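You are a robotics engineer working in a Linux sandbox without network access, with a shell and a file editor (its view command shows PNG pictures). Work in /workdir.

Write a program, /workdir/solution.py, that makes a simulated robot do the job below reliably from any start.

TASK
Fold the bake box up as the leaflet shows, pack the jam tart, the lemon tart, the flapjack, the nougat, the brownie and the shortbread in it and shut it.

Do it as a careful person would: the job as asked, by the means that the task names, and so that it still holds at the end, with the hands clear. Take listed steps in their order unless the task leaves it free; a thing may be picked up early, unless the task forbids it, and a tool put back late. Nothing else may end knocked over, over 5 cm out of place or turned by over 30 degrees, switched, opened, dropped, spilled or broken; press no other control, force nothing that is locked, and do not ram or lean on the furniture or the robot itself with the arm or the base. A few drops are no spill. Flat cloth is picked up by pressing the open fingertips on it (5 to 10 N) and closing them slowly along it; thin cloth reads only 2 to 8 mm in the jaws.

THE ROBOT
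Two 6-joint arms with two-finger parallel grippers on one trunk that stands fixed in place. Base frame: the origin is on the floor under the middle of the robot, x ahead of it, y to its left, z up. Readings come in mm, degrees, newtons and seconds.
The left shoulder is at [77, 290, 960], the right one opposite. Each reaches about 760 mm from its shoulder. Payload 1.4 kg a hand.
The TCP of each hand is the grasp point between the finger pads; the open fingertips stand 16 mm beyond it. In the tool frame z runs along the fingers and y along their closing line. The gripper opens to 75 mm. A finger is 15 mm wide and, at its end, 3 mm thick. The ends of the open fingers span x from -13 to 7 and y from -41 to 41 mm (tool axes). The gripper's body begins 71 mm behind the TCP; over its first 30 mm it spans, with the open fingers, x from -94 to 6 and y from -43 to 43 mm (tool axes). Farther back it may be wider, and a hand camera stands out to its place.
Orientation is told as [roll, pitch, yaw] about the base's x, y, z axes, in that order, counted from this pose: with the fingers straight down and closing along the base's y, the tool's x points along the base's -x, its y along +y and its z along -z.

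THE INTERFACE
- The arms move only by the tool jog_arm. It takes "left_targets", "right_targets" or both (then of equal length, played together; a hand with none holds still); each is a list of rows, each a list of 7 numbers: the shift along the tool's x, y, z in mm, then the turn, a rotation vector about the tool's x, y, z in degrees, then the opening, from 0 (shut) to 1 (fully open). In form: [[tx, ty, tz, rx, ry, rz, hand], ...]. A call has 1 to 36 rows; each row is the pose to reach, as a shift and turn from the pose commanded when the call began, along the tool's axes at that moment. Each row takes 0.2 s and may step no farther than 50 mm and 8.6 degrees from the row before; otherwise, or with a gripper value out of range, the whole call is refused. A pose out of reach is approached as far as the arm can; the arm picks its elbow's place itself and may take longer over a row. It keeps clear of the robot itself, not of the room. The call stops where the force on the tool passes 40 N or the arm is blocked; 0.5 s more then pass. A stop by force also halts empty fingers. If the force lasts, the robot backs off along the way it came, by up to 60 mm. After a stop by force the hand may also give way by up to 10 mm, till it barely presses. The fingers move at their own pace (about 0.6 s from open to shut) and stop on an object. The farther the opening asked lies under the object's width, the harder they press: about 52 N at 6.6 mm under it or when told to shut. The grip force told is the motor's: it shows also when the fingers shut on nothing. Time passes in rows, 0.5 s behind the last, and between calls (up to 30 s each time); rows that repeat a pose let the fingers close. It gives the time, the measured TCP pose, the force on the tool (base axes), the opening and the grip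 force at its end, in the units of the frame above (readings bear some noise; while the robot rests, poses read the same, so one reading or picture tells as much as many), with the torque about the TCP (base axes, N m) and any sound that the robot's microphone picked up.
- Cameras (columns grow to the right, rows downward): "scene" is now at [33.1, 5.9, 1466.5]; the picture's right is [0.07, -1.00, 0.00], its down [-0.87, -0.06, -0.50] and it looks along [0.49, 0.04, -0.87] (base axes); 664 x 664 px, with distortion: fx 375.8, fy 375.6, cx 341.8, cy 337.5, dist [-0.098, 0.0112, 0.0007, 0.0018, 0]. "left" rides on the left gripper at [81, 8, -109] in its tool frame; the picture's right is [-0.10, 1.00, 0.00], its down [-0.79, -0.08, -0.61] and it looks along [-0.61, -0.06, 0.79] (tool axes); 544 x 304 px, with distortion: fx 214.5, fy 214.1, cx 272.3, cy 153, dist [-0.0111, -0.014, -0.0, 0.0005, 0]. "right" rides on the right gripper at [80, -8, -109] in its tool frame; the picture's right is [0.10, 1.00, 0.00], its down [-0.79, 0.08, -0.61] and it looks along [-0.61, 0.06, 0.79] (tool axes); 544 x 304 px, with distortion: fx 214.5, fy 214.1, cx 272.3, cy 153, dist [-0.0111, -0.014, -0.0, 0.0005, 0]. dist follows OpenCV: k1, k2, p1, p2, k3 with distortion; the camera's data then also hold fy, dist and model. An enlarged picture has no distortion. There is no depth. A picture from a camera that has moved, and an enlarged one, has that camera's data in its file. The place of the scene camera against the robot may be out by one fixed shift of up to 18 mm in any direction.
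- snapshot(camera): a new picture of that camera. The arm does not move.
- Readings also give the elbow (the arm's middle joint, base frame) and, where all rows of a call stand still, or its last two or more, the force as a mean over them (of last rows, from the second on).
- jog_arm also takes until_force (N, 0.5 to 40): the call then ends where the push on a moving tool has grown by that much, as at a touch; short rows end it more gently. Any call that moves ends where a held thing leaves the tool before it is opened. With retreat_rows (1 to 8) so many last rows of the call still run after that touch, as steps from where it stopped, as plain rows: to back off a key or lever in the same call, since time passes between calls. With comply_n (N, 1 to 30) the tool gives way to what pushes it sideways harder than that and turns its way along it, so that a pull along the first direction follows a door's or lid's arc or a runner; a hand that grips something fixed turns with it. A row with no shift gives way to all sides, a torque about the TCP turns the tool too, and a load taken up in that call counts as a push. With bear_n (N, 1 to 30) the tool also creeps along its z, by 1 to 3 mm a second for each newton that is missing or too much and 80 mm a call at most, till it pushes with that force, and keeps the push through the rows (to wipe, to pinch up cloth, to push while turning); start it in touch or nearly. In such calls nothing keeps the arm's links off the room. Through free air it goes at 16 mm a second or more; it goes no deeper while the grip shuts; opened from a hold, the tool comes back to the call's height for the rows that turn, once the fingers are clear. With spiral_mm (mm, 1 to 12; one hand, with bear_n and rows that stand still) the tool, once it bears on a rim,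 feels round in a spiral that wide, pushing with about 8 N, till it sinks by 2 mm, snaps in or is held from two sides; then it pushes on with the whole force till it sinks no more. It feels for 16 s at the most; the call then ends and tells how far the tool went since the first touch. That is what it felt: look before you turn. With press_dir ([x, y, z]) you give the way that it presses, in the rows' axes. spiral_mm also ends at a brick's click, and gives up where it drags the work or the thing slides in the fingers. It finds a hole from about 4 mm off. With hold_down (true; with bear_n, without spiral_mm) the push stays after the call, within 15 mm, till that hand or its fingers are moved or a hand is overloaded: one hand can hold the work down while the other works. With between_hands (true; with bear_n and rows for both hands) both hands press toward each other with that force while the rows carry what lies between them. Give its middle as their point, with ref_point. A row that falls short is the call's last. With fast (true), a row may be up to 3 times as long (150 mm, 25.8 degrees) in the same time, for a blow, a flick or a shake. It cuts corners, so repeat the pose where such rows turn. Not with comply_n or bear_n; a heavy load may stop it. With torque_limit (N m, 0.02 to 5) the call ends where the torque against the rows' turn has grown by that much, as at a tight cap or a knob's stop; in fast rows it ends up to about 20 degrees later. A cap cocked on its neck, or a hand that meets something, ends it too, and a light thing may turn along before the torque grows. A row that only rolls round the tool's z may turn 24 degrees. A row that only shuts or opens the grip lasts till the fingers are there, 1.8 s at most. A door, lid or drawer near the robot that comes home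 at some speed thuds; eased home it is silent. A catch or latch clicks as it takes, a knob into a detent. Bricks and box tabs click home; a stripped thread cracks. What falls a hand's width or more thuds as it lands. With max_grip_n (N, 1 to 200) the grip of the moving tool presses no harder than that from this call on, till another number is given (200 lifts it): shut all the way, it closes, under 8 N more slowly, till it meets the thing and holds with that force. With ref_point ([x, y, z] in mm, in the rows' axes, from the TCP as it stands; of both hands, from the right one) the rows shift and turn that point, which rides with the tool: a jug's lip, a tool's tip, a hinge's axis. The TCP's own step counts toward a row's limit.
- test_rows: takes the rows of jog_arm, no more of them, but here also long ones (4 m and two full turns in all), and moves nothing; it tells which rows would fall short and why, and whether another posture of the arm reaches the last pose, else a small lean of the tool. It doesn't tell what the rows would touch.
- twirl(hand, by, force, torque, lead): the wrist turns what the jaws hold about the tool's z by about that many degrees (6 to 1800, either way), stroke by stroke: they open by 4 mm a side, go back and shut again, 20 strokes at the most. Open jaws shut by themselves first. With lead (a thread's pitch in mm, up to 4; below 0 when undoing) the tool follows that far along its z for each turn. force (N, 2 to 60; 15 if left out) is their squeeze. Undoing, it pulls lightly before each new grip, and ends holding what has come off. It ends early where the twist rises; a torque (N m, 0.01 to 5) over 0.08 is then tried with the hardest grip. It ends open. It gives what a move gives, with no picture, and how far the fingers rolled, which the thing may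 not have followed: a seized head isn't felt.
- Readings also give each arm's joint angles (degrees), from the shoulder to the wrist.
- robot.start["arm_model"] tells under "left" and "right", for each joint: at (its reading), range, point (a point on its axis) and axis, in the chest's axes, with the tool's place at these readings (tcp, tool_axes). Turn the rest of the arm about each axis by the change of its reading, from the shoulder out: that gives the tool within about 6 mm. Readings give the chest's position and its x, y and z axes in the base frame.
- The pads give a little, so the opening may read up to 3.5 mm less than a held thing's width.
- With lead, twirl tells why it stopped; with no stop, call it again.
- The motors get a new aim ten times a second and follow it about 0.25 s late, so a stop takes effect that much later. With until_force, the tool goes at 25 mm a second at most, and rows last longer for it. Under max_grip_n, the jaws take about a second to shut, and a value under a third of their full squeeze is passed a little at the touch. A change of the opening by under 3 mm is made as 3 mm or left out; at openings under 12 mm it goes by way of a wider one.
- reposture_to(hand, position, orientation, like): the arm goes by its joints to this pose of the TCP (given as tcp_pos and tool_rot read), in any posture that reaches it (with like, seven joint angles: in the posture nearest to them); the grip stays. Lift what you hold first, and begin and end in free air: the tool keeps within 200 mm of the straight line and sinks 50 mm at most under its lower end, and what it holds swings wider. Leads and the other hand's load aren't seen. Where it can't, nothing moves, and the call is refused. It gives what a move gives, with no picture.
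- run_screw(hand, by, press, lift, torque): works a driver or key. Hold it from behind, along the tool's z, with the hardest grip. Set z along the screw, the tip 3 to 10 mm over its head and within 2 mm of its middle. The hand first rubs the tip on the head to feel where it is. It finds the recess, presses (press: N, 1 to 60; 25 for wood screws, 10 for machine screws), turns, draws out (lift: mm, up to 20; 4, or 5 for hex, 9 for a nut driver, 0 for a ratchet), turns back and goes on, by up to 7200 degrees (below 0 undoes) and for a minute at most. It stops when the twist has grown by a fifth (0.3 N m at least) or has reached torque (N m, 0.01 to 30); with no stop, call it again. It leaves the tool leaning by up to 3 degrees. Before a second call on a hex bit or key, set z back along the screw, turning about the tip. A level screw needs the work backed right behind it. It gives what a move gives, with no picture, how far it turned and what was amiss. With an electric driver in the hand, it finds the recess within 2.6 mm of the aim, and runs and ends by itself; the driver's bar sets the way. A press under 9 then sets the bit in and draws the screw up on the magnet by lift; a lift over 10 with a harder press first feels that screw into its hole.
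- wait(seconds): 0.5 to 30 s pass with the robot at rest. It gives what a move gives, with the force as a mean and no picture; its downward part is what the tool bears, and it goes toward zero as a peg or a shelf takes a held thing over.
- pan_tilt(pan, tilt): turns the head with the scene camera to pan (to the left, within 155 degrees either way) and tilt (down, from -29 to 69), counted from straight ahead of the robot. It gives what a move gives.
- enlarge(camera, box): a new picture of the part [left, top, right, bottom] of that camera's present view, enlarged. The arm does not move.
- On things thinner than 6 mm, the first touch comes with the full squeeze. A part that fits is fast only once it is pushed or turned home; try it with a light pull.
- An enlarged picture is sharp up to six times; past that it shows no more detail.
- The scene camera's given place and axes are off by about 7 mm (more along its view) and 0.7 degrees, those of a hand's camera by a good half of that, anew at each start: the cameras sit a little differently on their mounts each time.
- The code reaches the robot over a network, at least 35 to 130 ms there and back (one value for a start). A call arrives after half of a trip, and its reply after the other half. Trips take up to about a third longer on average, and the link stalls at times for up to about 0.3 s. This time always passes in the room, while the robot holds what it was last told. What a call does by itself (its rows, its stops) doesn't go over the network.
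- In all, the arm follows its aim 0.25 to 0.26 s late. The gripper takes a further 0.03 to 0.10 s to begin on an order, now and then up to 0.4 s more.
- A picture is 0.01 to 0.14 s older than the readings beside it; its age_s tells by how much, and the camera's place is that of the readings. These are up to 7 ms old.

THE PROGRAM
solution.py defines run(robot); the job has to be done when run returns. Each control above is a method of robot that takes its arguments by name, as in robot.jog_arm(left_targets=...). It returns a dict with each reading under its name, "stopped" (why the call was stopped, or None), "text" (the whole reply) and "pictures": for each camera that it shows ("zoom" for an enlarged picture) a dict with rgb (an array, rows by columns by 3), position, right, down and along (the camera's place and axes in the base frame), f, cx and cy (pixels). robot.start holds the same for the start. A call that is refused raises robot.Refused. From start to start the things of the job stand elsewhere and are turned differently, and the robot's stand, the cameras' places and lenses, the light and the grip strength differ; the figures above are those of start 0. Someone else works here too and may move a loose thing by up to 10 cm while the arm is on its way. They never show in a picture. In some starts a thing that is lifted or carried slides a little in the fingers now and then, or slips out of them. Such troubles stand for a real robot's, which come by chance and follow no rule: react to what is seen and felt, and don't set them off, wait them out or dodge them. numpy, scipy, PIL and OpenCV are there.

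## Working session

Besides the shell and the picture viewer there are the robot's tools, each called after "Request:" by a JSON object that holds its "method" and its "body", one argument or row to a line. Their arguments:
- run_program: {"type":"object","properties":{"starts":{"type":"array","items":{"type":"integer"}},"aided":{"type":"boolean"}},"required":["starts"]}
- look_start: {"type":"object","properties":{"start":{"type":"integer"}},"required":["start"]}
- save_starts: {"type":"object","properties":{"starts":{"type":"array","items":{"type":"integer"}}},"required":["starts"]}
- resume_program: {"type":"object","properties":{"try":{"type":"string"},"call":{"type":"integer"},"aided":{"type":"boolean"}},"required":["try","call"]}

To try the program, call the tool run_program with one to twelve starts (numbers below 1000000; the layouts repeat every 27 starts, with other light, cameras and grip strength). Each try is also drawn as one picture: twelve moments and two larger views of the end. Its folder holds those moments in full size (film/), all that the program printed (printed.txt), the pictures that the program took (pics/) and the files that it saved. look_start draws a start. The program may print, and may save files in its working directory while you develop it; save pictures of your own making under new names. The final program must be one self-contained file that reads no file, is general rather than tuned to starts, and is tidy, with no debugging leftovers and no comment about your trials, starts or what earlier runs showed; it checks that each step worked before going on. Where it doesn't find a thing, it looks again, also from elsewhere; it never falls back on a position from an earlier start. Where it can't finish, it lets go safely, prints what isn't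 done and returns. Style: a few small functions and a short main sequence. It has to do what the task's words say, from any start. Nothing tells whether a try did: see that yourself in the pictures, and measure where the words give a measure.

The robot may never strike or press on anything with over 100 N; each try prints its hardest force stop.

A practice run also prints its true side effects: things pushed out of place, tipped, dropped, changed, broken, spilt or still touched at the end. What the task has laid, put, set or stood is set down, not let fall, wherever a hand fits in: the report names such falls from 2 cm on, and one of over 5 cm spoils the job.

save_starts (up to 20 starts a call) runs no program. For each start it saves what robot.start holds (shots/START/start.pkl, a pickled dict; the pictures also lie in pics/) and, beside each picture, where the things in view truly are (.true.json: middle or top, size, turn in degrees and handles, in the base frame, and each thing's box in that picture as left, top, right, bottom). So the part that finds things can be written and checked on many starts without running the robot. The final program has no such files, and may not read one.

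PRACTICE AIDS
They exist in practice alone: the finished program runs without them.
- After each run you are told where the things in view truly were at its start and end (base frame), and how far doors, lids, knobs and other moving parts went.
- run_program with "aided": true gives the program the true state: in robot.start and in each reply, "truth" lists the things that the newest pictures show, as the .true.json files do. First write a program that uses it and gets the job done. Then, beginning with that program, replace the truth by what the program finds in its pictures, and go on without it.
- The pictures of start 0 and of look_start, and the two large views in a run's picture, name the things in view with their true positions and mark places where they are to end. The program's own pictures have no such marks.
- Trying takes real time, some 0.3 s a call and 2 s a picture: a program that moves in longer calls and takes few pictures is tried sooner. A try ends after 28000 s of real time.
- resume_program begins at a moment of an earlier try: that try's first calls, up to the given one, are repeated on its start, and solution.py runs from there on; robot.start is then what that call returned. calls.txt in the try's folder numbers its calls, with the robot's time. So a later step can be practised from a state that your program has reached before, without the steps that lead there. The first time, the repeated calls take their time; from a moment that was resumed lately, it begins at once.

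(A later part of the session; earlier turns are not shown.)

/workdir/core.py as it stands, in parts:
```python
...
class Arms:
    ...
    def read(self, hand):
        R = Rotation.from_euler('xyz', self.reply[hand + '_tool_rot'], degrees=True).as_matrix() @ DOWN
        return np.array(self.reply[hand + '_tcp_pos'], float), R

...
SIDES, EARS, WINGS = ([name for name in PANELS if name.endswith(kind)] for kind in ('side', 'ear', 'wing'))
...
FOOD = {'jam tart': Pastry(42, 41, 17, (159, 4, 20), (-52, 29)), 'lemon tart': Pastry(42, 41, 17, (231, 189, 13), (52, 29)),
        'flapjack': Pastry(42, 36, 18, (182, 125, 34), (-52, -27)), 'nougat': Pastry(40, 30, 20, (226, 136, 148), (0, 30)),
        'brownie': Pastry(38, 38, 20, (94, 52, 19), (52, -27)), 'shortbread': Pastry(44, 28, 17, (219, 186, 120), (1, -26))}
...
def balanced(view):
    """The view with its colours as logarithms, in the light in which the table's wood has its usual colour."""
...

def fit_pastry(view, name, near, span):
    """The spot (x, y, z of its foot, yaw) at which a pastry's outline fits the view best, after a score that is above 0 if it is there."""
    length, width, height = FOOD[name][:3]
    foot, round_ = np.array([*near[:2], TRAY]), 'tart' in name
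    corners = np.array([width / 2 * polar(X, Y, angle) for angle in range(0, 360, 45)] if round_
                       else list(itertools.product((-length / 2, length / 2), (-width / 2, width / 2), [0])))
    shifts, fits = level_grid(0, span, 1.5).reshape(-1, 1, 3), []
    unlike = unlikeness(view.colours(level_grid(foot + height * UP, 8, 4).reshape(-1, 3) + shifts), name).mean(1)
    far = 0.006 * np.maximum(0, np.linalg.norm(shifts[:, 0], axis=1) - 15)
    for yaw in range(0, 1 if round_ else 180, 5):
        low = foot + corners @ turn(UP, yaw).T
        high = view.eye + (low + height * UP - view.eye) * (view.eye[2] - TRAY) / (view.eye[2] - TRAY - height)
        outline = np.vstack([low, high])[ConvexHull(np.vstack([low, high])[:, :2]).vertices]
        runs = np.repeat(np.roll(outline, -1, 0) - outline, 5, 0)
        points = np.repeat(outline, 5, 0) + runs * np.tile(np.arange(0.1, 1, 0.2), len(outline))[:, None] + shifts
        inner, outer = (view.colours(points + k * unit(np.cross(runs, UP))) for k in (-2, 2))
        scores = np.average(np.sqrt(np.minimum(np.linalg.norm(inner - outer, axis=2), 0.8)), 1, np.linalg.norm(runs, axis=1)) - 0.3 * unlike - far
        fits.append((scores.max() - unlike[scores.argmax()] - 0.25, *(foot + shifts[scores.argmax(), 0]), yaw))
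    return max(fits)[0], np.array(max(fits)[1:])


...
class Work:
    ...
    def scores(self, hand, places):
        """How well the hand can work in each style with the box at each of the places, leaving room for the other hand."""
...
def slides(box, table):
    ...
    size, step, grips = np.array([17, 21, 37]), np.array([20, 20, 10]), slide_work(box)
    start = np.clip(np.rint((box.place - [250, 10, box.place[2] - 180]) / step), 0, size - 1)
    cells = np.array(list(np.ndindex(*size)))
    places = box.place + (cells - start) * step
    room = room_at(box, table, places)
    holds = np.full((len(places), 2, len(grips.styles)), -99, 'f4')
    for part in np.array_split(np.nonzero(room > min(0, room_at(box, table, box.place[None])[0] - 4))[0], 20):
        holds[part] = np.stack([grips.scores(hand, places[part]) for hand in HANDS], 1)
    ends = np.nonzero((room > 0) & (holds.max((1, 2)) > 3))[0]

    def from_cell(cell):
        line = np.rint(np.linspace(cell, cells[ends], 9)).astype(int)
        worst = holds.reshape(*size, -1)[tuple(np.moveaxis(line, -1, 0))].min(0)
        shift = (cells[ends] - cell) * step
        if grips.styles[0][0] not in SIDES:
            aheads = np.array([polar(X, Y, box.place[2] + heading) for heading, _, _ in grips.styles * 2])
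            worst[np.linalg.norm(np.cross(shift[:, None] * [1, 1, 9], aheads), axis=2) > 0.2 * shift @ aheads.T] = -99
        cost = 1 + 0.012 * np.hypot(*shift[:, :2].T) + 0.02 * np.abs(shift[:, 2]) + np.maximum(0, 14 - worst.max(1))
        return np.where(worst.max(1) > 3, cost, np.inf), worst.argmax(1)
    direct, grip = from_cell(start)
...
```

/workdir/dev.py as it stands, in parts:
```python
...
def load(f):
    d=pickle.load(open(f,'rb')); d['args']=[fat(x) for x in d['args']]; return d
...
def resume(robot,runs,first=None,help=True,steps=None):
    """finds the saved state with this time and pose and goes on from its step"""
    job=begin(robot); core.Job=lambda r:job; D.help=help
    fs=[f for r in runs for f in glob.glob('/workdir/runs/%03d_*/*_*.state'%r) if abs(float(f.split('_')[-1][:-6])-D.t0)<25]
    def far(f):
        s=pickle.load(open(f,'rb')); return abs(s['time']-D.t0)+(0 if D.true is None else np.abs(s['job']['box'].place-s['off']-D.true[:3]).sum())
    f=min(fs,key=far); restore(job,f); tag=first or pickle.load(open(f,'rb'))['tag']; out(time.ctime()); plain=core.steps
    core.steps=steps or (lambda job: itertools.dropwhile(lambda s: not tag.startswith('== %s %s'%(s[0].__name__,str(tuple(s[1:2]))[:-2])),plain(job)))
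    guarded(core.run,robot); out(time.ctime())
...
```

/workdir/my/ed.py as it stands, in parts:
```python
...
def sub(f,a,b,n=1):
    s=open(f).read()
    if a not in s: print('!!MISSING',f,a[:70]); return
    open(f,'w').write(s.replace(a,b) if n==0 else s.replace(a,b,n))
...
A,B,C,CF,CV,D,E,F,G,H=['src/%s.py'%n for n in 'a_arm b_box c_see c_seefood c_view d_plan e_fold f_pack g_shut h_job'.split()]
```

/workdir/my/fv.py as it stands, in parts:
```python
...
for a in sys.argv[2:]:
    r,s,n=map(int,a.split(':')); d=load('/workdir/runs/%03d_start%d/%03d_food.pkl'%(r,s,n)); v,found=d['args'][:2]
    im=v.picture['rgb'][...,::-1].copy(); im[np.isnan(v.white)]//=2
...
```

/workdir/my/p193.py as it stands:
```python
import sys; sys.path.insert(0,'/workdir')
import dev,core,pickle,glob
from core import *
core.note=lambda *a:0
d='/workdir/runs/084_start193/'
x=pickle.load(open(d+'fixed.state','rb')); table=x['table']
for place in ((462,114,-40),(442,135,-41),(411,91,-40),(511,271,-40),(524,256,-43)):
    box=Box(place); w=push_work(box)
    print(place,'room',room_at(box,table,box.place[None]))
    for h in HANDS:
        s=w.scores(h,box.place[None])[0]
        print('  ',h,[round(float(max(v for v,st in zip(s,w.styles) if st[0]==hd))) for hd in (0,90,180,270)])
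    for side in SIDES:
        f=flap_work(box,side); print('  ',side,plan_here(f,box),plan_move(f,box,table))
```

```bash
cd /workdir && cat > my/yw.py <<'E'
import sys; sys.path.insert(0,'/workdir')
from dev import *
import inspect
src=inspect.getsource(fit_pastry).replace('return max(fits)[0], np.array(max(fits)[1:])','return fits').replace('def fit_pastry','def allfits')
exec(src)
o=[]
for f in sorted(glob.glob('/workdir/runs/0[78][0-9]_*/log.txt')):
    if int(f.split('/')[-2][:3]) not in (77,78,79,80,81,84): continue
    L=open(f).read().split('\n')
    for prev,l in zip(L,L[1:]):
        m=re.search(r'food(\d+) fl\[[^\]]*\] *\|',l)
        if not m or 'plan' not in prev: continue
        d=load(os.path.dirname(f)+'/%03d_food.pkl'%int(m[1])); v,found,was=d['args']; v=balanced(v); spot=found['flapjack']; true=d['food']['flapjack']
        if np.abs(spot-true)[:2].max()>25: continue
        fits=np.array(allfits(v,'flapjack',spot,9)); dy=np.abs((fits[:,4]-true[3]+90)%180-90)
        o.append((round(fits[dy<45,0].max()-fits[dy>45,0].max(),3),int(abs((was[3]-true[3]+90)%180-90)),round(fits[:,0].max(),2)))
print([tuple(map(float,x)) for x in sorted(o)])
E
python3 my/yw.py
```

```text
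[(-0.066, 6.0, 0.46), (-0.036, 2.0, 0.51), (-0.01, 2.0, 0.42), (0.004, 4.0, 0.29), (0.012, 4.0, 0.28), (0.016, 2.0, 0.43), (0.018, 0.0, 0.45), (0.025, 0.0, 0.41), (0.031, 2.0, 0.41), (0.036, 2.0, 0.26), (0.041, 1.0, 0.32), (0.041, 2.0, 0.4), (0.045, 1.0, 0.33), (0.048, 0.0, 0.31), (0.06, 3.0, 0.35), (0.073, 0.0, 0.36), (0.076, 0.0, 0.28), (0.089, 1.0, 0.32), (0.094, 1.0, 0.27), (0.095, 1.0, 0.25), (0.099, 0.0, 0.38), (0.101, 3.0, 0.44), (0.105, 3.0, 0.32), (0.113, 0.0, 0.23), (0.12, 0.0, 0.22), (0.12, 1.0, 0.4), (0.124, 1.0, 0.28), (0.133, 0.0, 0.33), (0.136, 2.0, 0.21), (0.136, 4.0, 0.36), (0.147, 3.0, 0.34), (0.177, 3.0, 0.47), (0.192, 1.0, 0.32), (0.23, 3.0, 0.53), (0.236, 1.0, 0.45), (0.266, 1.0, 0.52)]
```

```bash
cd /workdir && PYTHONPATH=my python3 - <<'E'
from ed import *
sub(CF,"""        fits.append((scores.max() - unlike[scores.argmax()] - 0.25, *(foot + shifts[scores.argmax(), 0]), yaw))""",
"""        turned = 0.08 * np.sum(np.sin(np.radians(yaw - near[3:])) ** 2)
        fits.append((scores.max() - unlike[scores.argmax()] - turned - 0.25, *(foot + shifts[scores.argmax(), 0]), yaw))""")
sub(D,"""        if grips.styles[0][0] not in SIDES:
""","""        if pushed:
""")
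sub(D,"""        cost = 1 + 0.012 * np.hypot(*shift[:, :2].T) + 0.02 * np.abs(shift[:, 2]) + np.maximum(0, 14 - worst.max(1))
        return np.where(worst.max(1) > 3, cost, np.inf), worst.argmax(1)""",
"""        cost = 1 + (0.03 if pushed else 0.012) * np.hypot(*shift[:, :2].T) + 0.02 * np.abs(shift[:, 2])
        return cost + np.interp(worst.max(1), [-4, 3, 14], [28, 11, 0], left=np.inf), worst.argmax(1)""")
sub(D,"""    ends = np.nonzero((room > 0) & (holds.max((1, 2)) > 3))[0]
""","""    ends, pushed = np.nonzero((room > 0) & (holds.max((1, 2)) > 3))[0], grips.styles[0][0] not in SIDES
""")
E
./mk.sh; python3 my/p193.py | grep side; grep -h stroke runs/084*/log.txt | wc -l; cat src/c_see.py
```

```text
   left side (np.float64(12.909408054579092), 'right', (1, -20, -30), None) (np.float64(15.282673921001493), (array([-20.,  20.,   0.]), 'left', (180, 180, -36)))
   right side (np.float64(3.1592625596097044), 'right', (-1, 20, 30), None) (np.float64(25.0), (array([-60.,  40.,   0.]), 'left', (180, 180, -36)))
   left side (np.float64(12.038353601338645), 'right', (1, -20, -30), None) (np.float64(18.6330176847403), (array([-40., -40.,   0.]), 'left', (270, 180, -36)))
   right side (np.float64(11.993138636356935), 'left', (1, 0, 30), None) (np.float64(25.0), (array([-40.,  40.,   0.]), 'left', (180, 180, -36)))
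   left side (np.float64(12.908438783778049), 'right', (1, -20, 0), None) (np.float64(12.908438783778049), (array([0., 0., 0.]), 'left', (0, 0, 0)))
   right side (np.float64(18.31657010901232), 'right', (-1, 10, 30), None) (np.float64(24.153191804561487), (array([-20.,  20.,   0.]), 'left', (180, 180, -36)))
   left side (np.float64(-9.236433573625145), 'left', (1, -20, -30), None) (np.float64(21.0), (array([-100.,  100.,    0.]), 'left', (180, 180, -36)))
   right side (np.float64(4.743389155687101), 'left', (-1, 20, 30), None) (np.float64(25.0), (array([-80.,  60.,   0.]), 'left', (180, 180, -36)))
   left side (np.float64(-13.228438459013372), 'left', (-1, -10, -30), None) (np.float64(21.0), (array([-120.,   80.,    0.]), 'left', (180, 180, -36)))
   right side (np.float64(-1.3292169097261963), 'left', (1, 10, 30), None) (np.float64(25.0), (array([-80.,  60.,   0.]), 'left', (180, 180, -36)))
205


def edge_table():
    """Points along the panels' edges and slots: their panel, place and way out, and whether the card is cut there."""
    rows = []
    slots = [np.array([(u, -66.7), (u + 35, -66.7), (u + 35, -71.6), (u, -71.6)]) for u in (-68, 33)]
    for index, outline in [(i, panel[3]) for i, panel in enumerate(PANELS.values())] + [(0, slot) for slot in slots]:
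        for a, b in zip(outline, np.roll(outline, -1, 0)):
            count, out = int(np.linalg.norm(b - a) / 6), unit(np.array([b[1] - a[1], a[0] - b[0]]))
            for point in a + np.outer((np.arange(count) + 0.5) / max(count, 1), b - a):
                beyond = [i for i, panel in enumerate(PANELS.values())
                          if cv2.pointPolygonTest(panel[3].astype('f4'), point + out, False) > 0]
                rows.append((index, (*point, 0), (*out, 0), beyond in ([], [index]), beyond == [index]))
    return [np.array(column) for column in zip(*rows)]


EDGE_PANEL, EDGE_POINT, EDGE_OUT, EDGE_CUT, EDGE_SLOT = edge_table()
CONVEX = [ConvexHull(panel[3]).equations for panel in PANELS.values()]


def on_panels(names):
    return np.array([name in names for name in PANELS])[EDGE_PANEL]


def edges(box):
    """The edge points of the box, their ways out and their panels' normals."""
    R, t = (np.array(x)[EDGE_PANEL] for x in zip(*map(box.frame, PANELS)))
    return (R @ EDGE_POINT[..., None])[..., 0] + t, (R @ EDGE_OUT[..., None])[..., 0], R[..., 2]


def first_hit(box, eye, points):
    """How far along the ray to each point the box is met: 1 at the point, infinite where it is missed."""
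    nearest = np.full(len(points), np.inf)
    for name, sides in zip(PANELS, CONVEX):
        R, t = box.frame(name)
        start, rays = (eye - t) @ R, (points - eye) @ R
        far = -start[2] / np.where(rays[:, 2] == 0, 1e-9, rays[:, 2])
        inside = ((start + far[:, None] * rays)[:, :2] @ sides[:, :2].T + sides[:, 2]).max(1) < 0.3
        nearest = np.where(inside & (far > 0), np.minimum(nearest, far), nearest)
    return nearest


SHADE = 0.35


class View:
    """A picture and its camera's true place. white is high on card and low on wood and cut edges."""

    def __init__(self, picture):
        self.picture, self.eye = picture, np.array(picture['position'], float)
        self.axes = np.array([picture['right'], picture['down'], picture['along']], float)
        self.rgb = gaussian_filter(picture['rgb'].astype('f4'), (0.7, 0.7, 0))
        self.white, self.shade = (self.rgb[..., 2] + 4) / (self.rgb[..., 0] + 35), -SHADE * np.log(self.rgb[..., 0] + 20)

    def moved(self, shift, R, pivot=0):
        """This view with its camera turned about the pivot and then shifted."""
        view = copy.copy(self)
        view.eye, view.axes = pivot + shift + R @ (self.eye - pivot), self.axes @ R.T
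        return view

    def along_with(self, old, new):
        """This view, moved as a box moves from its old place to its new one."""
        return self.moved(new.at(0, 0) - old.at(0, 0), turn(UP, new.place[2] - old.place[2]), old.at(0, 0))

    def depth(self, points):
        return (points - self.eye) @ self.axes[2]

    def project(self, points):
        x, y, z = np.moveaxis((points - self.eye) @ self.axes.T, -1, 0)
        x, y = np.clip([x, y] / np.maximum(z, 1), -1.7, 1.7)
        k1, k2, p1, p2, _ = self.picture.get('dist', np.zeros(5))
        r2, f = x * x + y * y, self.picture['f']
        k = 1 + k1 * r2 + k2 * r2 * r2
        x, y = x * k + 2 * p1 * x * y + p2 * (r2 + 2 * x * x), y * k + p1 * (r2 + 2 * y * y) + 2 * p2 * x * y
        return np.stack([x * f + self.picture['cx'], y * self.picture.get('fy', f) + self.picture['cy']], -1)

    def sample(self, pixels, layer='white'):
        return map_coordinates(getattr(self, layer), np.moveaxis(pixels[..., ::-1], -1, 0), order=1, cval=np.nan)

    def colours(self, grid):
        return cv2.remap(self.rgb, self.project(grid).astype('f4'), None, cv2.INTER_LINEAR)

    def blank_out(self, groups):
        """Leaves out what these groups of points cover."""
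        mask = np.zeros(self.white.shape, 'u1')
        for points in groups:
            if np.sum(self.depth(points) > 25) > 2:
                cv2.fillConvexPoly(mask, cv2.convexHull(self.project(points[self.depth(points) > 25]).astype('i4')), 1)
        self.white = np.where(cv2.dilate(mask, np.ones((11, 11))) > 0, np.nan, self.white)


class Borders:
    """The places where a view should show card ending: white card at a cut edge or against the table, or a steep face's shade."""

    def __init__(self, view, box, names=PANELS):
        points, outs, normals = edges(box)
        index = np.tile(np.nonzero(on_panels(names) & (view.depth(points) > 40) & np.isfinite(view.sample(view.project(points))))[0], 2)
        face = np.repeat([CARD / 2, -CARD / 2], len(index) // 2)
        points, outs, normals = points[index] + face[:, None] * normals[index], outs[index], normals[index]
        far = np.linalg.norm(points - view.eye, axis=1)[:, None]
        rays, pixel = (points - view.eye) / far, far / view.picture['f']
        runs = np.cross(outs, normals)
        across = unit(np.cross(rays, runs))
        across *= np.sign(np.sum(across * (outs * -np.sum(rays * normals, 1)[:, None] + normals * np.sum(rays * outs, 1)[:, None]), 1)
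                          * face)[:, None]
        cut = EDGE_CUT[index] & (-np.sum(rays * outs, 1) * CARD > 1.2 * pixel[:, 0])
        facing = np.sum(rays * normals, 1) * face < 0
        inner, here, outer = first_hit(box, view.eye, np.vstack([points + k * across for k in (-3, 0, 4)])).reshape(3, -1)
        keep = np.isfinite(inner) & (np.minimum(inner, here) > 1 - 14 / far[:, 0])
        steep = facing & (normals[:, 2] * np.sign(face) < 0.85)
        keep &= np.where(EDGE_SLOT[index], face > 0, cut | steep | (facing & np.isinf(outer)))
        pixels = view.project(points)
        spacing = view.project(points + 6 * runs) - pixels + 1e-9
        keep &= index % np.ceil(4 / np.linalg.norm(spacing, axis=1)) == 0
        normals = unit(spacing)[:, ::-1] * [1, -1]
        normals *= np.sign(np.sum(normals * (view.project(points + across) - pixels), 1))[:, None]
        self.index, self.points, self.pixels, self.normals, self.steep, self.plain = (
            x[keep] for x in (index, points, pixels, normals, steep, cut | np.isinf(outer) | EDGE_SLOT[index]))
        lengths = np.clip(np.linalg.norm(spacing[keep], axis=1), 4, 12)
        crowd = np.maximum(0, 1 - cdist(self.pixels, self.pixels) / lengths[:, None]) * (self.normals @ self.normals.T > 0.7)
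        self.weights = lengths / 6 / crowd.sum(1)

    def slopes(self, view, box, pivot, creases):
        """By how many pixels the borders move with the box's place, the camera's pose and the creases' angles."""
        def about(axis, point):
            return np.radians(np.cross(axis, self.points - point))
        still = 0 * self.points
        moves = [still + X, still + Y, about(UP, box.at(0, 0))] + [still - a for a in np.eye(3)] + [about(-a, pivot) for a in np.eye(3)]
        for name in creases:
            middle, out, inward = box.crease(name)
            moves.append(about(np.cross(out, inward), middle) * on_panels(family(name))[self.index, None])
        return np.sum((view.project(self.points + moves) - self.pixels) * self.normals, -1).T

    def find(self, view, reach):
        """How far off the clearest drop in whiteness or shade lies, in pixels, and how clear it is; nan where hidden."""
        steps = np.arange(-reach - 1.5, reach + 1.6, 0.5)
        pixels, steps = self.pixels[:, None] + steps[:, None] * self.normals[:, None], steps[2:-2]
        profiles = np.array([view.sample(pixels) * self.plain[:, None], view.sample(pixels, 'shade') * self.steep[:, None]])
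        drops = (profiles[..., :-4] - profiles[..., 4:]).max(0)
        best = np.nan_to_num(drops * np.exp(-0.5 * (steps / (reach + 1)) ** 2))[:, 1:-1].argmax(1) + 1
        a, b, c = (drops[np.arange(len(best)), best + k] for k in (-1, 0, 1))
        return steps[best] + 0.25 * np.clip((a - c) / np.minimum(a - 2 * b + c, -1e-6), -2, 2), b + 0 * drops.sum(1)

    def evidence(self, view, reach=1.5):
        """For each border point in sight, its share of the picture's edges: counted against it where the picture shows none."""
        drops = self.find(view, reach)[1]
        return (self.weights * np.clip(drops / 0.04 - 1, np.where(EDGE_CUT[self.index] & self.plain, -1, -0.2), 1))[np.isfinite(drops)]


def edge_maps(view, radius):
    """For eight directions, how clearly the whiteness drops that way within the radius of each pixel."""
    slopes, disc = np.gradient(gaussian_filter(view.white, 0.8)), cv2.getStructuringElement(cv2.MORPH_ELLIPSE, (2 * radius + 1,) * 2)
    drops = [-2.5 * (np.cos(a) * slopes[1] + np.sin(a) * slopes[0]) - 1.5 * np.hypot(*slopes) for a in np.arange(8) * np.pi / 4]
    maps = [cv2.blur(cv2.dilate(np.clip(np.nan_to_num(drop) / 0.025 - 0.3, 0, 1).astype('f4'), disc), (radius | 1,) * 2) for drop in drops]
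    return np.pad(np.where(np.isnan(view.white), 0.4, maps), ((0, 0), (1, 1), (1, 1)), constant_values=0.4)


def likely_places(view, box, span, turn_span, names):
    """The box at the places near its own that fit the view, best first."""
    borders, step, middle = Borders(view, box, names), np.clip(span / 9, 3, 12), box.at(0, 0)
    maps = edge_maps(view, int(0.8 * step * view.picture['f'] / np.linalg.norm(middle - view.eye)) + 1)
    shifts, scores, places = level_grid(0, span, step).reshape(-1, 3), [], []
    for yaw in np.arange(-turn_span, turn_span + 0.1, step / 2.5):
        pixels = view.project((borders.points - middle) @ turn(UP, yaw).T + middle + shifts[:, None])
        column, row = np.moveaxis(np.clip(pixels + 1.5, 0, np.array(maps.shape[:0:-1]) - 1).astype(int), -1, 0)
        way = np.round((np.degrees(np.arctan2(*borders.normals.T[::-1])) - yaw) / 45).astype(int) % 8
        scores += list(maps[way, row, column].sum(1) - 2 * np.linalg.norm(shifts, axis=1) / span)
        places += list(box.place + shifts + yaw * UP)
    scores, places = np.array(scores), np.array(places)
    for _ in range(4):
        yield box.but(place=places[scores.argmax()])
        scores[np.linalg.norm((places - places[scores.argmax()]) * [1, 1, 2], axis=1) < 3.5 * step] = -np.inf


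def support(views, box, names=PANELS, reach=1.5):
    """The evidence of all the views for these panels' borders."""
    return np.concatenate([Borders(view, box, names).evidence(view, reach) for view in views])


def agreement(views, box, names=PANELS, reach=1.5):
    """The share of the borders in sight that the views confirm; near a half when hardly any are in sight."""
    evidence = support(views, box, names, reach)
    return 0.5 + 0.5 * evidence.sum() / (np.abs(evidence).sum() + 8)


def likely_angles(views, box, names):
    """The box with those angles of a chain of creases that fit the views, best first."""
    ranges = [np.arange(-45.0 if name in EARS else 0, 110, 3.3 * len(names)) for name in names]
    angles = np.array(list(itertools.product(*ranges)))
    options = [box.but(dict(zip(names, row))) for row in angles]
    scores = np.array([support(views, option, family(names[0]), 2.5 * len(names)).sum() for option in options])
    for _ in range(2 * len(names)):
        yield options[scores.argmax()]
        scores[np.abs(angles - angles[scores.argmax()]).max(1) < 12] = -np.inf


def refine(views, box, slack, loose=(), names=PANELS, reaches=(6, 6, 4, 2.5, 1.5)):
    """Fits the loose creases and, within their slack, the box's place and each camera's pose to the borders in the views."""
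    def state(x):
        poses, turns = x[3:len(slack)].reshape(-1, 2, 3), x[len(slack):]
        return ([view.moved(shift, spun(spin), pivot) for view, (shift, spin) in zip(views, poses)],
                box.but({name: box.angles[name] + by for name, by in zip(loose, turns)}, box.place + x[:3]))
    loose, pivot = sorted({*loose, *box.loose()}), box.at(0, 60)
    spread = np.r_[slack, [5] * len(loose)]
    x = 0 * spread
    for reach in reaches:
        (cameras, model), parts = state(x * spread), []
        for camera, own in zip(cameras, np.eye(len(views))):
            borders = Borders(camera, model, names)
            slopes, (offsets, drops) = borders.slopes(camera, model, pivot, loose), borders.find(camera, reach)
            parts.append((np.c_[slopes[:, :3], np.kron(own, slopes[:, 3:9]), slopes[:, 9:]] * spread,
                          np.nan_to_num(offsets), borders.weights * (drops > 0.04)))
        (slopes, offsets, weights), step = map(np.concatenate, zip(*parts)), 0 * x
        for _ in range(5):
            weighted = slopes.T * weights / (4 + (5 * (slopes @ step - offsets) / reach) ** 2)
            step = np.linalg.solve(weighted @ slopes + np.eye(len(x)), weighted @ offsets - x)
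        x += step
    return state(x * spread)


def match(views, box, slack, names=(), span=24, turn_span=6):
    """Fits the box to the views: first the panels that cannot have turned far, then the named creases."""
    def merit(fit):
        return support(*fit, steady).sum() - 10 * np.linalg.norm((fit[1].place - box.place)[:2]) / span
    steady = PANELS.keys() - {child for name in names for child in family(name)}
    fits = [refine(views[:1], guess, slack[:9], (), steady, (12, 8) * (span > 50) + (6, 6, 4, 2.5, 1.5))
            for guess in (box, *likely_places(views[0], box, span, turn_span, steady))]
    return match_creases(*refine(views, max(fits, key=merit)[1], slack, (), steady, (8, 6, 4, 2.5, 1.5)), slack, names)


def match_creases(views, box, slack, names):
    """Fits the named creases anew, whatever their angles were thought to be."""
    def merit(fit):
        return support(*fit).sum() - 0.1 * sum(abs(fit[1].angles[name] - box.angles[name]) for name in names)
    best = box
    for name in names:
        if PANELS[name][0] not in names:
            linked = [child for child in family(name) if child in names]
            guesses = [best, *likely_angles(views, best, linked)]
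            views, best = max((refine(views, guess, np.array(slack) / 2, linked, reaches=(5, 3, 1.5)) for guess in guesses), key=merit)
    return views, best


def level_grid(middle, span, step):
    offsets = np.arange(-span, span + 0.1, step)
    return middle + offsets[:, None, None] * X + offsets[:, None] * Y


def opened(mask, size):
    return cv2.morphologyEx(np.uint8(mask), cv2.MORPH_OPEN, np.ones((size, size)))


def filled(mask):
    """The convex hull of each patch of a mask."""
    hulls = [cv2.convexHull(patch) for patch in cv2.findContours(np.uint8(mask), cv2.RETR_EXTERNAL, cv2.CHAIN_APPROX_SIMPLE)[0]]
    return cv2.drawContours(np.zeros(mask.shape, 'u1'), hulls, -1, 1, -1) > 0


def depth_in(mask):
    """How far inside a mask of 4 mm cells each cell lies; below 0 outside it."""
    inside, outside = (np.minimum(cv2.distanceTransform(np.uint8(part), cv2.DIST_L2, 5), 250) for part in (mask, ~mask))
    return 4 * (inside - outside)


class TableMap:
    """The wooden top round the blank, and the other things on it."""

    def __init__(self, view, blank):
        self.grid = grid = level_grid((500, 100, TABLE), 700, 4)
        colours = np.log(cv2.GaussianBlur(view.colours(grid), (0, 0), 1) + 10)
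        warmth, light = colours[..., 0] - colours[..., 2], colours[..., 0]
        away = -depth_in(np.isfinite(first_hit(blank, view.eye, grid.reshape(-1, 3))).reshape(light.shape))
        ring = (away > 20) & (away < 70)
        free = opened((warmth > 0.35 * np.median(warmth[ring])) & (light > np.median(light[ring]) - 0.4) | (away < 14), 5)
        labels = cv2.connectedComponents(opened(free, 11))[1]
        self.top = depth_in(filled(labels == np.median(labels[away < 0])))
        self.things = depth_in(filled(opened((self.top > 20) & (free == 0) & np.isfinite(view.sample(view.project(grid))), 4)))

    def lookup(self, field, points):
        return map_coordinates(field, np.moveaxis(points - self.grid[0, 0, :2], -1, 0) / 4, order=1, cval=-99)

    def on_top(self, points):
        return self.lookup(self.top, points)

    def free(self, points, overhang, berth):
        """Above 0 at the points (x, y) that are on the top, or nearly, and clear of the other things."""
        return np.minimum(self.lookup(self.top, points) + overhang, self.lookup(-self.things, points) - berth)
```

```bash
cd /workdir && cat > my/st.py <<'E'
import re,glob,collections,sys
c=collections.Counter(); n=collections.Counter()
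for r in sys.argv[1:]:
  for f in sorted(glob.glob('/workdir/runs/%03d_*/log.txt'%int(r))):
    name=None
    for l in open(f):
        l=l.replace('np.float64','').replace('np.int64','')
        m=re.search(r"== (\w+) \('?([\w ]*)",l)
        if m:
            if name and k>5: print(f[-21:-8],name,k,seq)
            name=m[2] if m[1]=='fold_flap' else None; rest=0; kind=None; k=0; seq=[]
        if not name: continue
        m=re.search(r"plan -?\d+ (left|right) \((-?\d+), (-?\d+)",l)
        if m: lean=abs(int(m[3]))
        if ' stroke' in l: kind='nip'
        if ' over ' in l: kind='over'
        m=re.search(r"s\d+ [\d.]+ \[.*?\] !?\w+=(-?\d+)",l)
        if m and kind:
            a=int(m[1]); c[name.split()[-1],kind,rest<8,lean]+=a>rest+3; n[name.split()[-1],kind,rest<8,lean]+=1; rest=a; k+=1; seq.append((kind[0],lean,a)); kind=None
for k in sorted(n): print(k,c[k],n[k])
E
python3 my/st.py 77 79 81 84
```

```text
/079_start135 left side 6 [('n', 0, 6), ('n', 0, 18), ('n', 0, 39), ('o', 0, 72), ('o', 0, 83), ('o', 0, 86)]
/079_start136 right side 6 [('n', 0, 0), ('n', 0, 1), ('n', 0, 17), ('n', 0, 37), ('o', 0, 76), ('o', 0, 93)]
/079_start142 right side 6 [('n', 0, 5), ('n', 0, 20), ('n', 0, 46), ('o', 0, 77), ('o', 0, 84), ('o', 0, 95)]
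/079_start147 wall top 6 [('n', 0, 10), ('n', 0, 15), ('n', 0, 13), ('n', 0, 24), ('n', 0, 36), ('n', 0, 50)]
/079_start160 right side 6 [('n', 0, 6), ('n', 0, 18), ('n', 0, 34), ('n', 0, 56), ('o', 0, 76), ('o', 0, 87)]
/081_start165 left lid wing 6 [('n', 0, 4), ('n', 0, 5), ('n', 0, 5), ('n', 10, 25), ('n', 10, 59), ('o', 0, 95)]
/081_start176 left lid wing 6 [('n', 10, 1), ('n', 10, 2), ('n', 10, 2), ('n', 0, 24), ('n', 0, 58), ('o', 0, 94)]
/081_start183 right side 6 [('n', 10, -1), ('n', 0, -1), ('n', 0, 11), ('n', 0, 35), ('n', 0, 62), ('o', 0, 86)]
/081_start183 left side 6 [('n', 0, 5), ('n', 0, 19), ('n', 0, 38), ('o', 0, 74), ('o', 0, 84), ('o', 0, 87)]
/081_start184 left lid wing 6 [('n', 10, 0), ('n', 10, -1), ('n', 10, -1), ('n', 0, 23), ('n', 0, 58), ('o', 0, 91)]
/084_start194 right side 6 [('n', 0, 8), ('n', 0, 20), ('n', 0, 35), ('n', 0, 55), ('o', 0, 77), ('o', 0, 87)]
/084_start194 right lid wing 7 [('n', 20, 3), ('n', 20, 2), ('n', 20, 3), ('n', 10, 4), ('n', 0, 37), ('n', 0, 47), ('o', 0, 87)]
/084_start197 right side 6 [('n', 0, 10), ('n', 0, 30), ('n', 0, 53), ('o', 0, 76), ('o', 0, 84), ('o', 0, 92)]
/084_start199 left side 6 [('n', 10, 2), ('n', 0, 17), ('n', 0, 36), ('n', 0, 57), ('o', 0, 76), ('o', 0, 86)]
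/084_start199 right side 6 [('n', 0, 4), ('n', 0, 16), ('n', 0, 35), ('n', 0, 58), ('o', 0, 76), ('o', 0, 89)]
/084_start199 right lid wing 6 [('n', 0, 1), ('n', 0, 7), ('n', 0, 38), ('n', 0, 54), ('o', 0, 85), ('o', 0, 88)]
('flap', 'nip', False, 0) 33 33
('flap', 'nip', False, 10) 12 12
('flap', 'nip', False, 20) 1 1
('flap', 'nip', True, 0) 33 36
('flap', 'nip', True, 10) 10 11
('flap', 'nip', True, 20) 3 4
('side', 'nip', False, 0) 70 71
('side', 'nip', False, 10) 13 13
('side', 'nip', False, 20) 8 8
('side', 'nip', True, 0) 65 85
('side', 'nip', True, 10) 8 10
('side', 'nip', True, 20) 6 7
('side', 'over', False, 0) 102 106
('side', 'over', False, 10) 16 17
('side', 'over', False, 20) 11 11
('side', 'over', True, 0) 1 9
('top', 'nip', False, 0) 76 79
('top', 'nip', False, 10) 14 14
('top', 'nip', False, 20) 7 7
('top', 'nip', True, 0) 38 40
('top', 'nip', True, 10) 1 1
('top', 'nip', True, 20) 2 2
('wing', 'nip', False, 0) 67 67
('wing', 'nip', False, 10) 9 9
('wing', 'nip', False, 20) 2 2
('wing', 'nip', True, 0) 85 96
('wing', 'nip', True, 10) 11 20
('wing', 'nip', True, 20) 4 9
('wing', 'over', False, 0) 63 65
('wing', 'over', False, 10) 7 8
('wing', 'over', False, 20) 2 2
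```

Request:
{"method": "run_program", "body": {
  "starts": [201,202,203,204,205,206,207,208,209,210,211,212],
  "aided": true
}}

```text
start 201: the program ran to its end; ended at 1866 s after 819 calls; force stops 0; side effects: none; picture: runs/085_start201/film.png
truly, at the start (base frame, mm): bake box middle [469.0, 206.0, 741.0], turned 51.0 degrees; jam tart middle [593.0, -159.0, 752.0], turned 143.0 degrees; bake box inside top [468.0, 207.0, 743.0], turned 51.0 degrees; lemon tart middle [537.0, -108.0, 752.0], turned 131.0 degrees; flapjack middle [542.0, -215.0, 753.0], turned 142.0 degrees; nougat middle [486.0, -163.0, 754.0], turned 135.0 degrees; brownie middle [491.0, -270.0, 754.0], turned 146.0 degrees; shortbread middle [435.0, -219.0, 752.0], turned 133.0 degrees; bake box left side middle [397.0, 116.0, 741.0], turned to 0.0 degrees (shut 90.0, open 0.0); bake box left back ear middle [319.0, 179.0, 741.0], turned to 0.0 degrees (shut 90.0, open 0.0); baking tray middle [514.0, -189.0, 744.0], turned 138.0 degrees; bake box left front ear middle [477.0, 52.0, 741.0], turned to -0.0 degrees (shut 90.0, open 0.0); bake box left lid wing middle [249.0, 249.0, 741.0], turned to 0.0 degrees (shut 90.0, open 0.0); bake box back wall middle [391.0, 269.0, 741.0], turned to -0.0 degrees (shut 90.0, open 0.0); bake box front wall middle [547.0, 143.0, 741.0], turned to -0.0 degrees (shut 90.0, open 0.0); bake box lid middle [317.0, 329.0, 741.0], turned to 0.0 degrees (shut 90.0, open 0.0)
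truly, at the end (base frame, mm): bake box middle [368.0, 113.0, 741.0], turned -2.0 degrees; jam tart middle [317.0, 144.0, 751.0], turned 126.0 degrees; bake box inside top [368.0, 114.0, 743.0], turned -2.0 degrees; lemon tart middle [418.0, 140.0, 751.0], turned 143.0 degrees; flapjack middle [313.0, 90.0, 752.0], turned -93.0 degrees; nougat middle [370.0, 143.0, 753.0], turned 178.0 degrees; brownie middle [416.0, 83.0, 753.0], turned 97.0 degrees; shortbread middle [369.0, 89.0, 751.0], turned 178.0 degrees; bake box left back ear middle [305.0, 188.0, 765.0], turned to 89.4 degrees (shut 90.0, open 0.0); bake box back wall middle [370.0, 190.0, 765.0], turned to 87.5 degrees (shut 90.0, open 0.0); baking tray middle [514.0, -189.0, 744.0], turned 138.0 degrees; bake box right back ear middle [435.0, 184.0, 765.0], turned to 89.4 degrees (shut 90.0, open 0.0)
truly, parts that move: bake box left side turns from 90 (shut) to 0 (open) degrees: 0 at the start, 0 to 151.1 on the way, 90 at the end; bake box left back ear turns from 90 (shut) to 0 (open) degrees: 0 at the start, -45.7 to 145.8 on the way, 89.4 at the end; bake box left front ear turns from 90 (shut) to 0 (open) degrees: -0 at the start, -45.7 to 161 on the way, 89.6 at the end; bake box left lid wing turns from 90 (shut) to 0 (open) degrees: 0 at the start, 0 to 153 on the way, 89.3 at the end; bake box back wall turns from 90 (shut) to 0 (open) degrees: -0 at the start, -3.2 to 90.6 on the way, 87.5 at the end; bake box front wall turns from 90 (shut) to 0 (open) degrees: -0 at the start, -0.1 to 90.5 on the way, 89.5 at the end; bake box lid turns from 90 (shut) to 0 (open) degrees: 0 at the start, -0.8 to 95.2 on the way, 95.2 at the end; bake box lid flap turns from 90 (shut) to 0 (open) degrees: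 0 at the start, 0 to 107.1 on the way, 84.5 at the end

start 202: the program ran to its end; ended at 1917 s after 826 calls; force stops 0; side effects: none; picture: runs/085_start202/film.png
truly, at the start (base frame, mm): bake box middle [485.0, 149.0, 741.0], turned -37.0 degrees; jam tart middle [536.0, -289.0, 752.0], turned 41.0 degrees; bake box inside top [486.0, 151.0, 743.0], turned -37.0 degrees; lemon tart middle [597.0, -244.0, 752.0], turned 29.0 degrees; flapjack middle [492.0, -228.0, 753.0], turned 40.0 degrees; nougat middle [553.0, -183.0, 754.0], turned 33.0 degrees; brownie middle [447.0, -168.0, 754.0], turned 44.0 degrees; shortbread middle [508.0, -123.0, 752.0], turned 31.0 degrees; bake box left front ear middle [331.0, 138.0, 741.0], turned to -0.0 degrees (shut 90.0, open 0.0); bake box inner wall middle [392.0, 27.0, 741.0], turned to 0.0 degrees (shut 90.0, open 0.0); bake box wall top middle [408.0, 48.0, 741.0], turned to -0.0 degrees (shut 90.0, open 0.0); bake box front wall middle [424.0, 70.0, 741.0], turned to -0.0 degrees (shut 90.0, open 0.0); bake box left side middle [393.0, 219.0, 741.0], turned to 0.0 degrees (shut 90.0, open 0.0); bake box right front ear middle [514.0, -2.0, 741.0], turned to -0.0 degrees (shut 90.0, open 0.0); bake box left back ear middle [453.0, 298.0, 741.0], turned to 0.0 degrees (shut 90.0, open 0.0); bake box right side middle [576.0, 80.0, 741.0], turned to 0.0 degrees (shut 90.0, open 0.0)
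truly, at the end (base frame, mm): bake box middle [332.0, 91.0, 741.0], turned -6.0 degrees; jam tart middle [287.0, 130.0, 751.0], turned 49.0 degrees; bake box inside top [332.0, 92.0, 743.0], turned -6.0 degrees; lemon tart middle [390.0, 115.0, 751.0], turned 37.0 degrees; flapjack middle [277.0, 73.0, 752.0], turned -98.0 degrees; nougat middle [336.0, 125.0, 753.0], turned 173.0 degrees; brownie middle [377.0, 60.0, 753.0], turned -3.0 degrees; shortbread middle [330.0, 68.0, 751.0], turned 173.0 degrees; bake box left back ear middle [275.0, 171.0, 765.0], turned to 89.4 degrees (shut 90.0, open 0.0); bake box back wall middle [340.0, 168.0, 765.0], turned to 87.5 degrees (shut 90.0, open 0.0); baking tray middle [522.0, -206.0, 744.0], turned 36.0 degrees
truly, parts that move: bake box left front ear turns from 90 (shut) to 0 (open) degrees: -0 at the start, -27.9 to 160.2 on the way, 89.6 at the end; bake box inner wall turns from 90 (shut) to 0 (open) degrees: 0 at the start, -6.9 to 105.4 on the way, 99.3 at the end; bake box wall top turns from 90 (shut) to 0 (open) degrees: -0 at the start, -0.1 to 98 on the way, 79.7 at the end; bake box front wall turns from 90 (shut) to 0 (open) degrees: -0 at the start, -0.1 to 90.7 on the way, 89.5 at the end; bake box left side turns from 90 (shut) to 0 (open) degrees: 0 at the start, 0 to 146.6 on the way, 89.1 at the end; bake box right front ear turns from 90 (shut) to 0 (open) degrees: -0 at the start, -25.5 to 135.7 on the way, 89.6 at the end; bake box left back ear turns from 90 (shut) to 0 (open) degrees: 0 at the start, -27.9 to 145.9 on the way, 89.4 at the end; bake box right side turns from 90 (shut) to 0 (open) degrees: 0 at the start, 0 to 145.3 on the way, 89.3 at the end

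start 203: the program ran to its end; ended at 1659 s after 763 calls; force stops 0; side effects: bake flapjack broken; picture: runs/085_start203/film.png
truly, at the start (base frame, mm): bake box middle [415.0, 113.0, 741.0], turned -61.0 degrees; jam tart middle [591.0, -198.0, 752.0], turned 150.0 degrees; bake box inside top [416.0, 114.0, 743.0], turned -61.0 degrees; lemon tart middle [529.0, -154.0, 752.0], turned 138.0 degrees; flapjack middle [548.0, -260.0, 753.0], turned 149.0 degrees; nougat middle [485.0, -216.0, 754.0], turned 142.0 degrees; brownie middle [504.0, -321.0, 754.0], turned 153.0 degrees; shortbread middle [442.0, -277.0, 752.0], turned 140.0 degrees; bake box inner wall middle [281.0, 39.0, 741.0], turned to 0.0 degrees (shut 90.0, open 0.0); bake box wall top middle [304.0, 52.0, 741.0], turned to -0.0 degrees (shut 90.0, open 0.0); bake box front wall middle [327.0, 65.0, 741.0], turned to -0.0 degrees (shut 90.0, open 0.0); bake box right front ear middle [381.0, -37.0, 741.0], turned to -0.0 degrees (shut 90.0, open 0.0); bake box left front ear middle [270.0, 164.0, 741.0], turned to -0.0 degrees (shut 90.0, open 0.0); bake box right side middle [471.0, 13.0, 741.0], turned to 0.0 degrees (shut 90.0, open 0.0); bake box left side middle [359.0, 214.0, 741.0], turned to 0.0 degrees (shut 90.0, open 0.0); baking tray middle [516.0, -238.0, 744.0], turned 145.0 degrees
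truly, at the end (base frame, mm): bake box middle [376.0, 88.0, 741.0], turned -39.0 degrees; jam tart middle [355.0, 144.0, 751.0], turned -56.0 degrees; bake box inside top [377.0, 89.0, 743.0], turned -39.0 degrees; lemon tart middle [437.0, 79.0, 751.0], turned 114.0 degrees; flapjack middle [557.0, -257.0, 753.0], turned 150.0 degrees; nougat middle [485.0, -216.0, 754.0], turned 142.0 degrees; brownie middle [504.0, -321.0, 754.0], turned 153.0 degrees; shortbread middle [442.0, -277.0, 752.0], turned 140.0 degrees; bake box left lid wing middle [424.0, 284.0, 805.0], turned to 92.1 degrees (shut 90.0, open 0.0); bake box lid flap middle [537.0, 287.0, 834.0], turned to 56.2 degrees (shut 90.0, open 0.0); bake box left back ear middle [373.0, 187.0, 765.0], turned to 87.1 degrees (shut 90.0, open 0.0); bake box lid middle [493.0, 233.0, 787.0], turned to -0.2 degrees (shut 90.0, open 0.0); baking tray middle [517.0, -238.0, 744.0], turned 145.0 degrees; bake box left side middle [305.0, 146.0, 765.0], turned to 89.8 degrees (shut 90.0, open 0.0)
truly, parts that move: bake box inner wall turns from 90 (shut) to 0 (open) degrees: 0 at the start, -0.2 to 108 on the way, 99.7 at the end; bake box wall top turns from 90 (shut) to 0 (open) degrees: -0 at the start, -0 to 97.1 on the way, 79.3 at the end; bake box front wall turns from 90 (shut) to 0 (open) degrees: -0 at the start, -0.1 to 90.5 on the way, 89.5 at the end; bake box right front ear turns from 90 (shut) to 0 (open) degrees: -0 at the start, -63 to 142.1 on the way, 89.6 at the end; bake box left front ear turns from 90 (shut) to 0 (open) degrees: -0 at the start, -31.4 to 126.2 on the way, 89.6 at the end; bake box right side turns from 90 (shut) to 0 (open) degrees: 0 at the start, 0 to 159.2 on the way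, 89.9 at the end; bake box left side turns from 90 (shut) to 0 (open) degrees: 0 at the start, 0 to 149.4 on the way, 89.8 at the end; bake box left back ear turns from 90 (shut) to 0 (open) degrees: 0 at the start, -32 to 147.5 on the way, 87.1 at the end
Not done from this step on: pack flapjack (the fingers do not close on the pastry)

start 204: the program ran to its end; ended at 2014 s after 849 calls; force stops 0; side effects: none; picture: runs/085_start204/film.png
truly, at the start (base frame, mm): bake box middle [397.0, 143.0, 741.0], turned -72.0 degrees; jam tart middle [355.0, -163.0, 752.0], turned -58.0 degrees; bake box inside top [399.0, 144.0, 743.0], turned -72.0 degrees; lemon tart middle [389.0, -231.0, 752.0], turned -70.0 degrees; flapjack middle [421.0, -129.0, 753.0], turned -59.0 degrees; nougat middle [456.0, -196.0, 754.0], turned -66.0 degrees; brownie middle [488.0, -94.0, 754.0], turned -55.0 degrees; shortbread middle [523.0, -162.0, 752.0], turned -68.0 degrees; bake box inner wall middle [251.0, 95.0, 741.0], turned to 0.0 degrees (shut 90.0, open 0.0); bake box wall top middle [276.0, 103.0, 741.0], turned to -0.0 degrees (shut 90.0, open 0.0); bake box front wall middle [302.0, 112.0, 741.0], turned to -0.0 degrees (shut 90.0, open 0.0); bake box right front ear middle [336.0, 2.0, 741.0], turned to -0.0 degrees (shut 90.0, open 0.0); baking tray middle [439.0, -162.0, 744.0], turned -63.0 degrees; bake box left front ear middle [264.0, 220.0, 741.0], turned to -0.0 degrees (shut 90.0, open 0.0); bake box right side middle [433.0, 34.0, 741.0], turned to 0.0 degrees (shut 90.0, open 0.0); bake box left side middle [361.0, 252.0, 741.0], turned to 0.0 degrees (shut 90.0, open 0.0)
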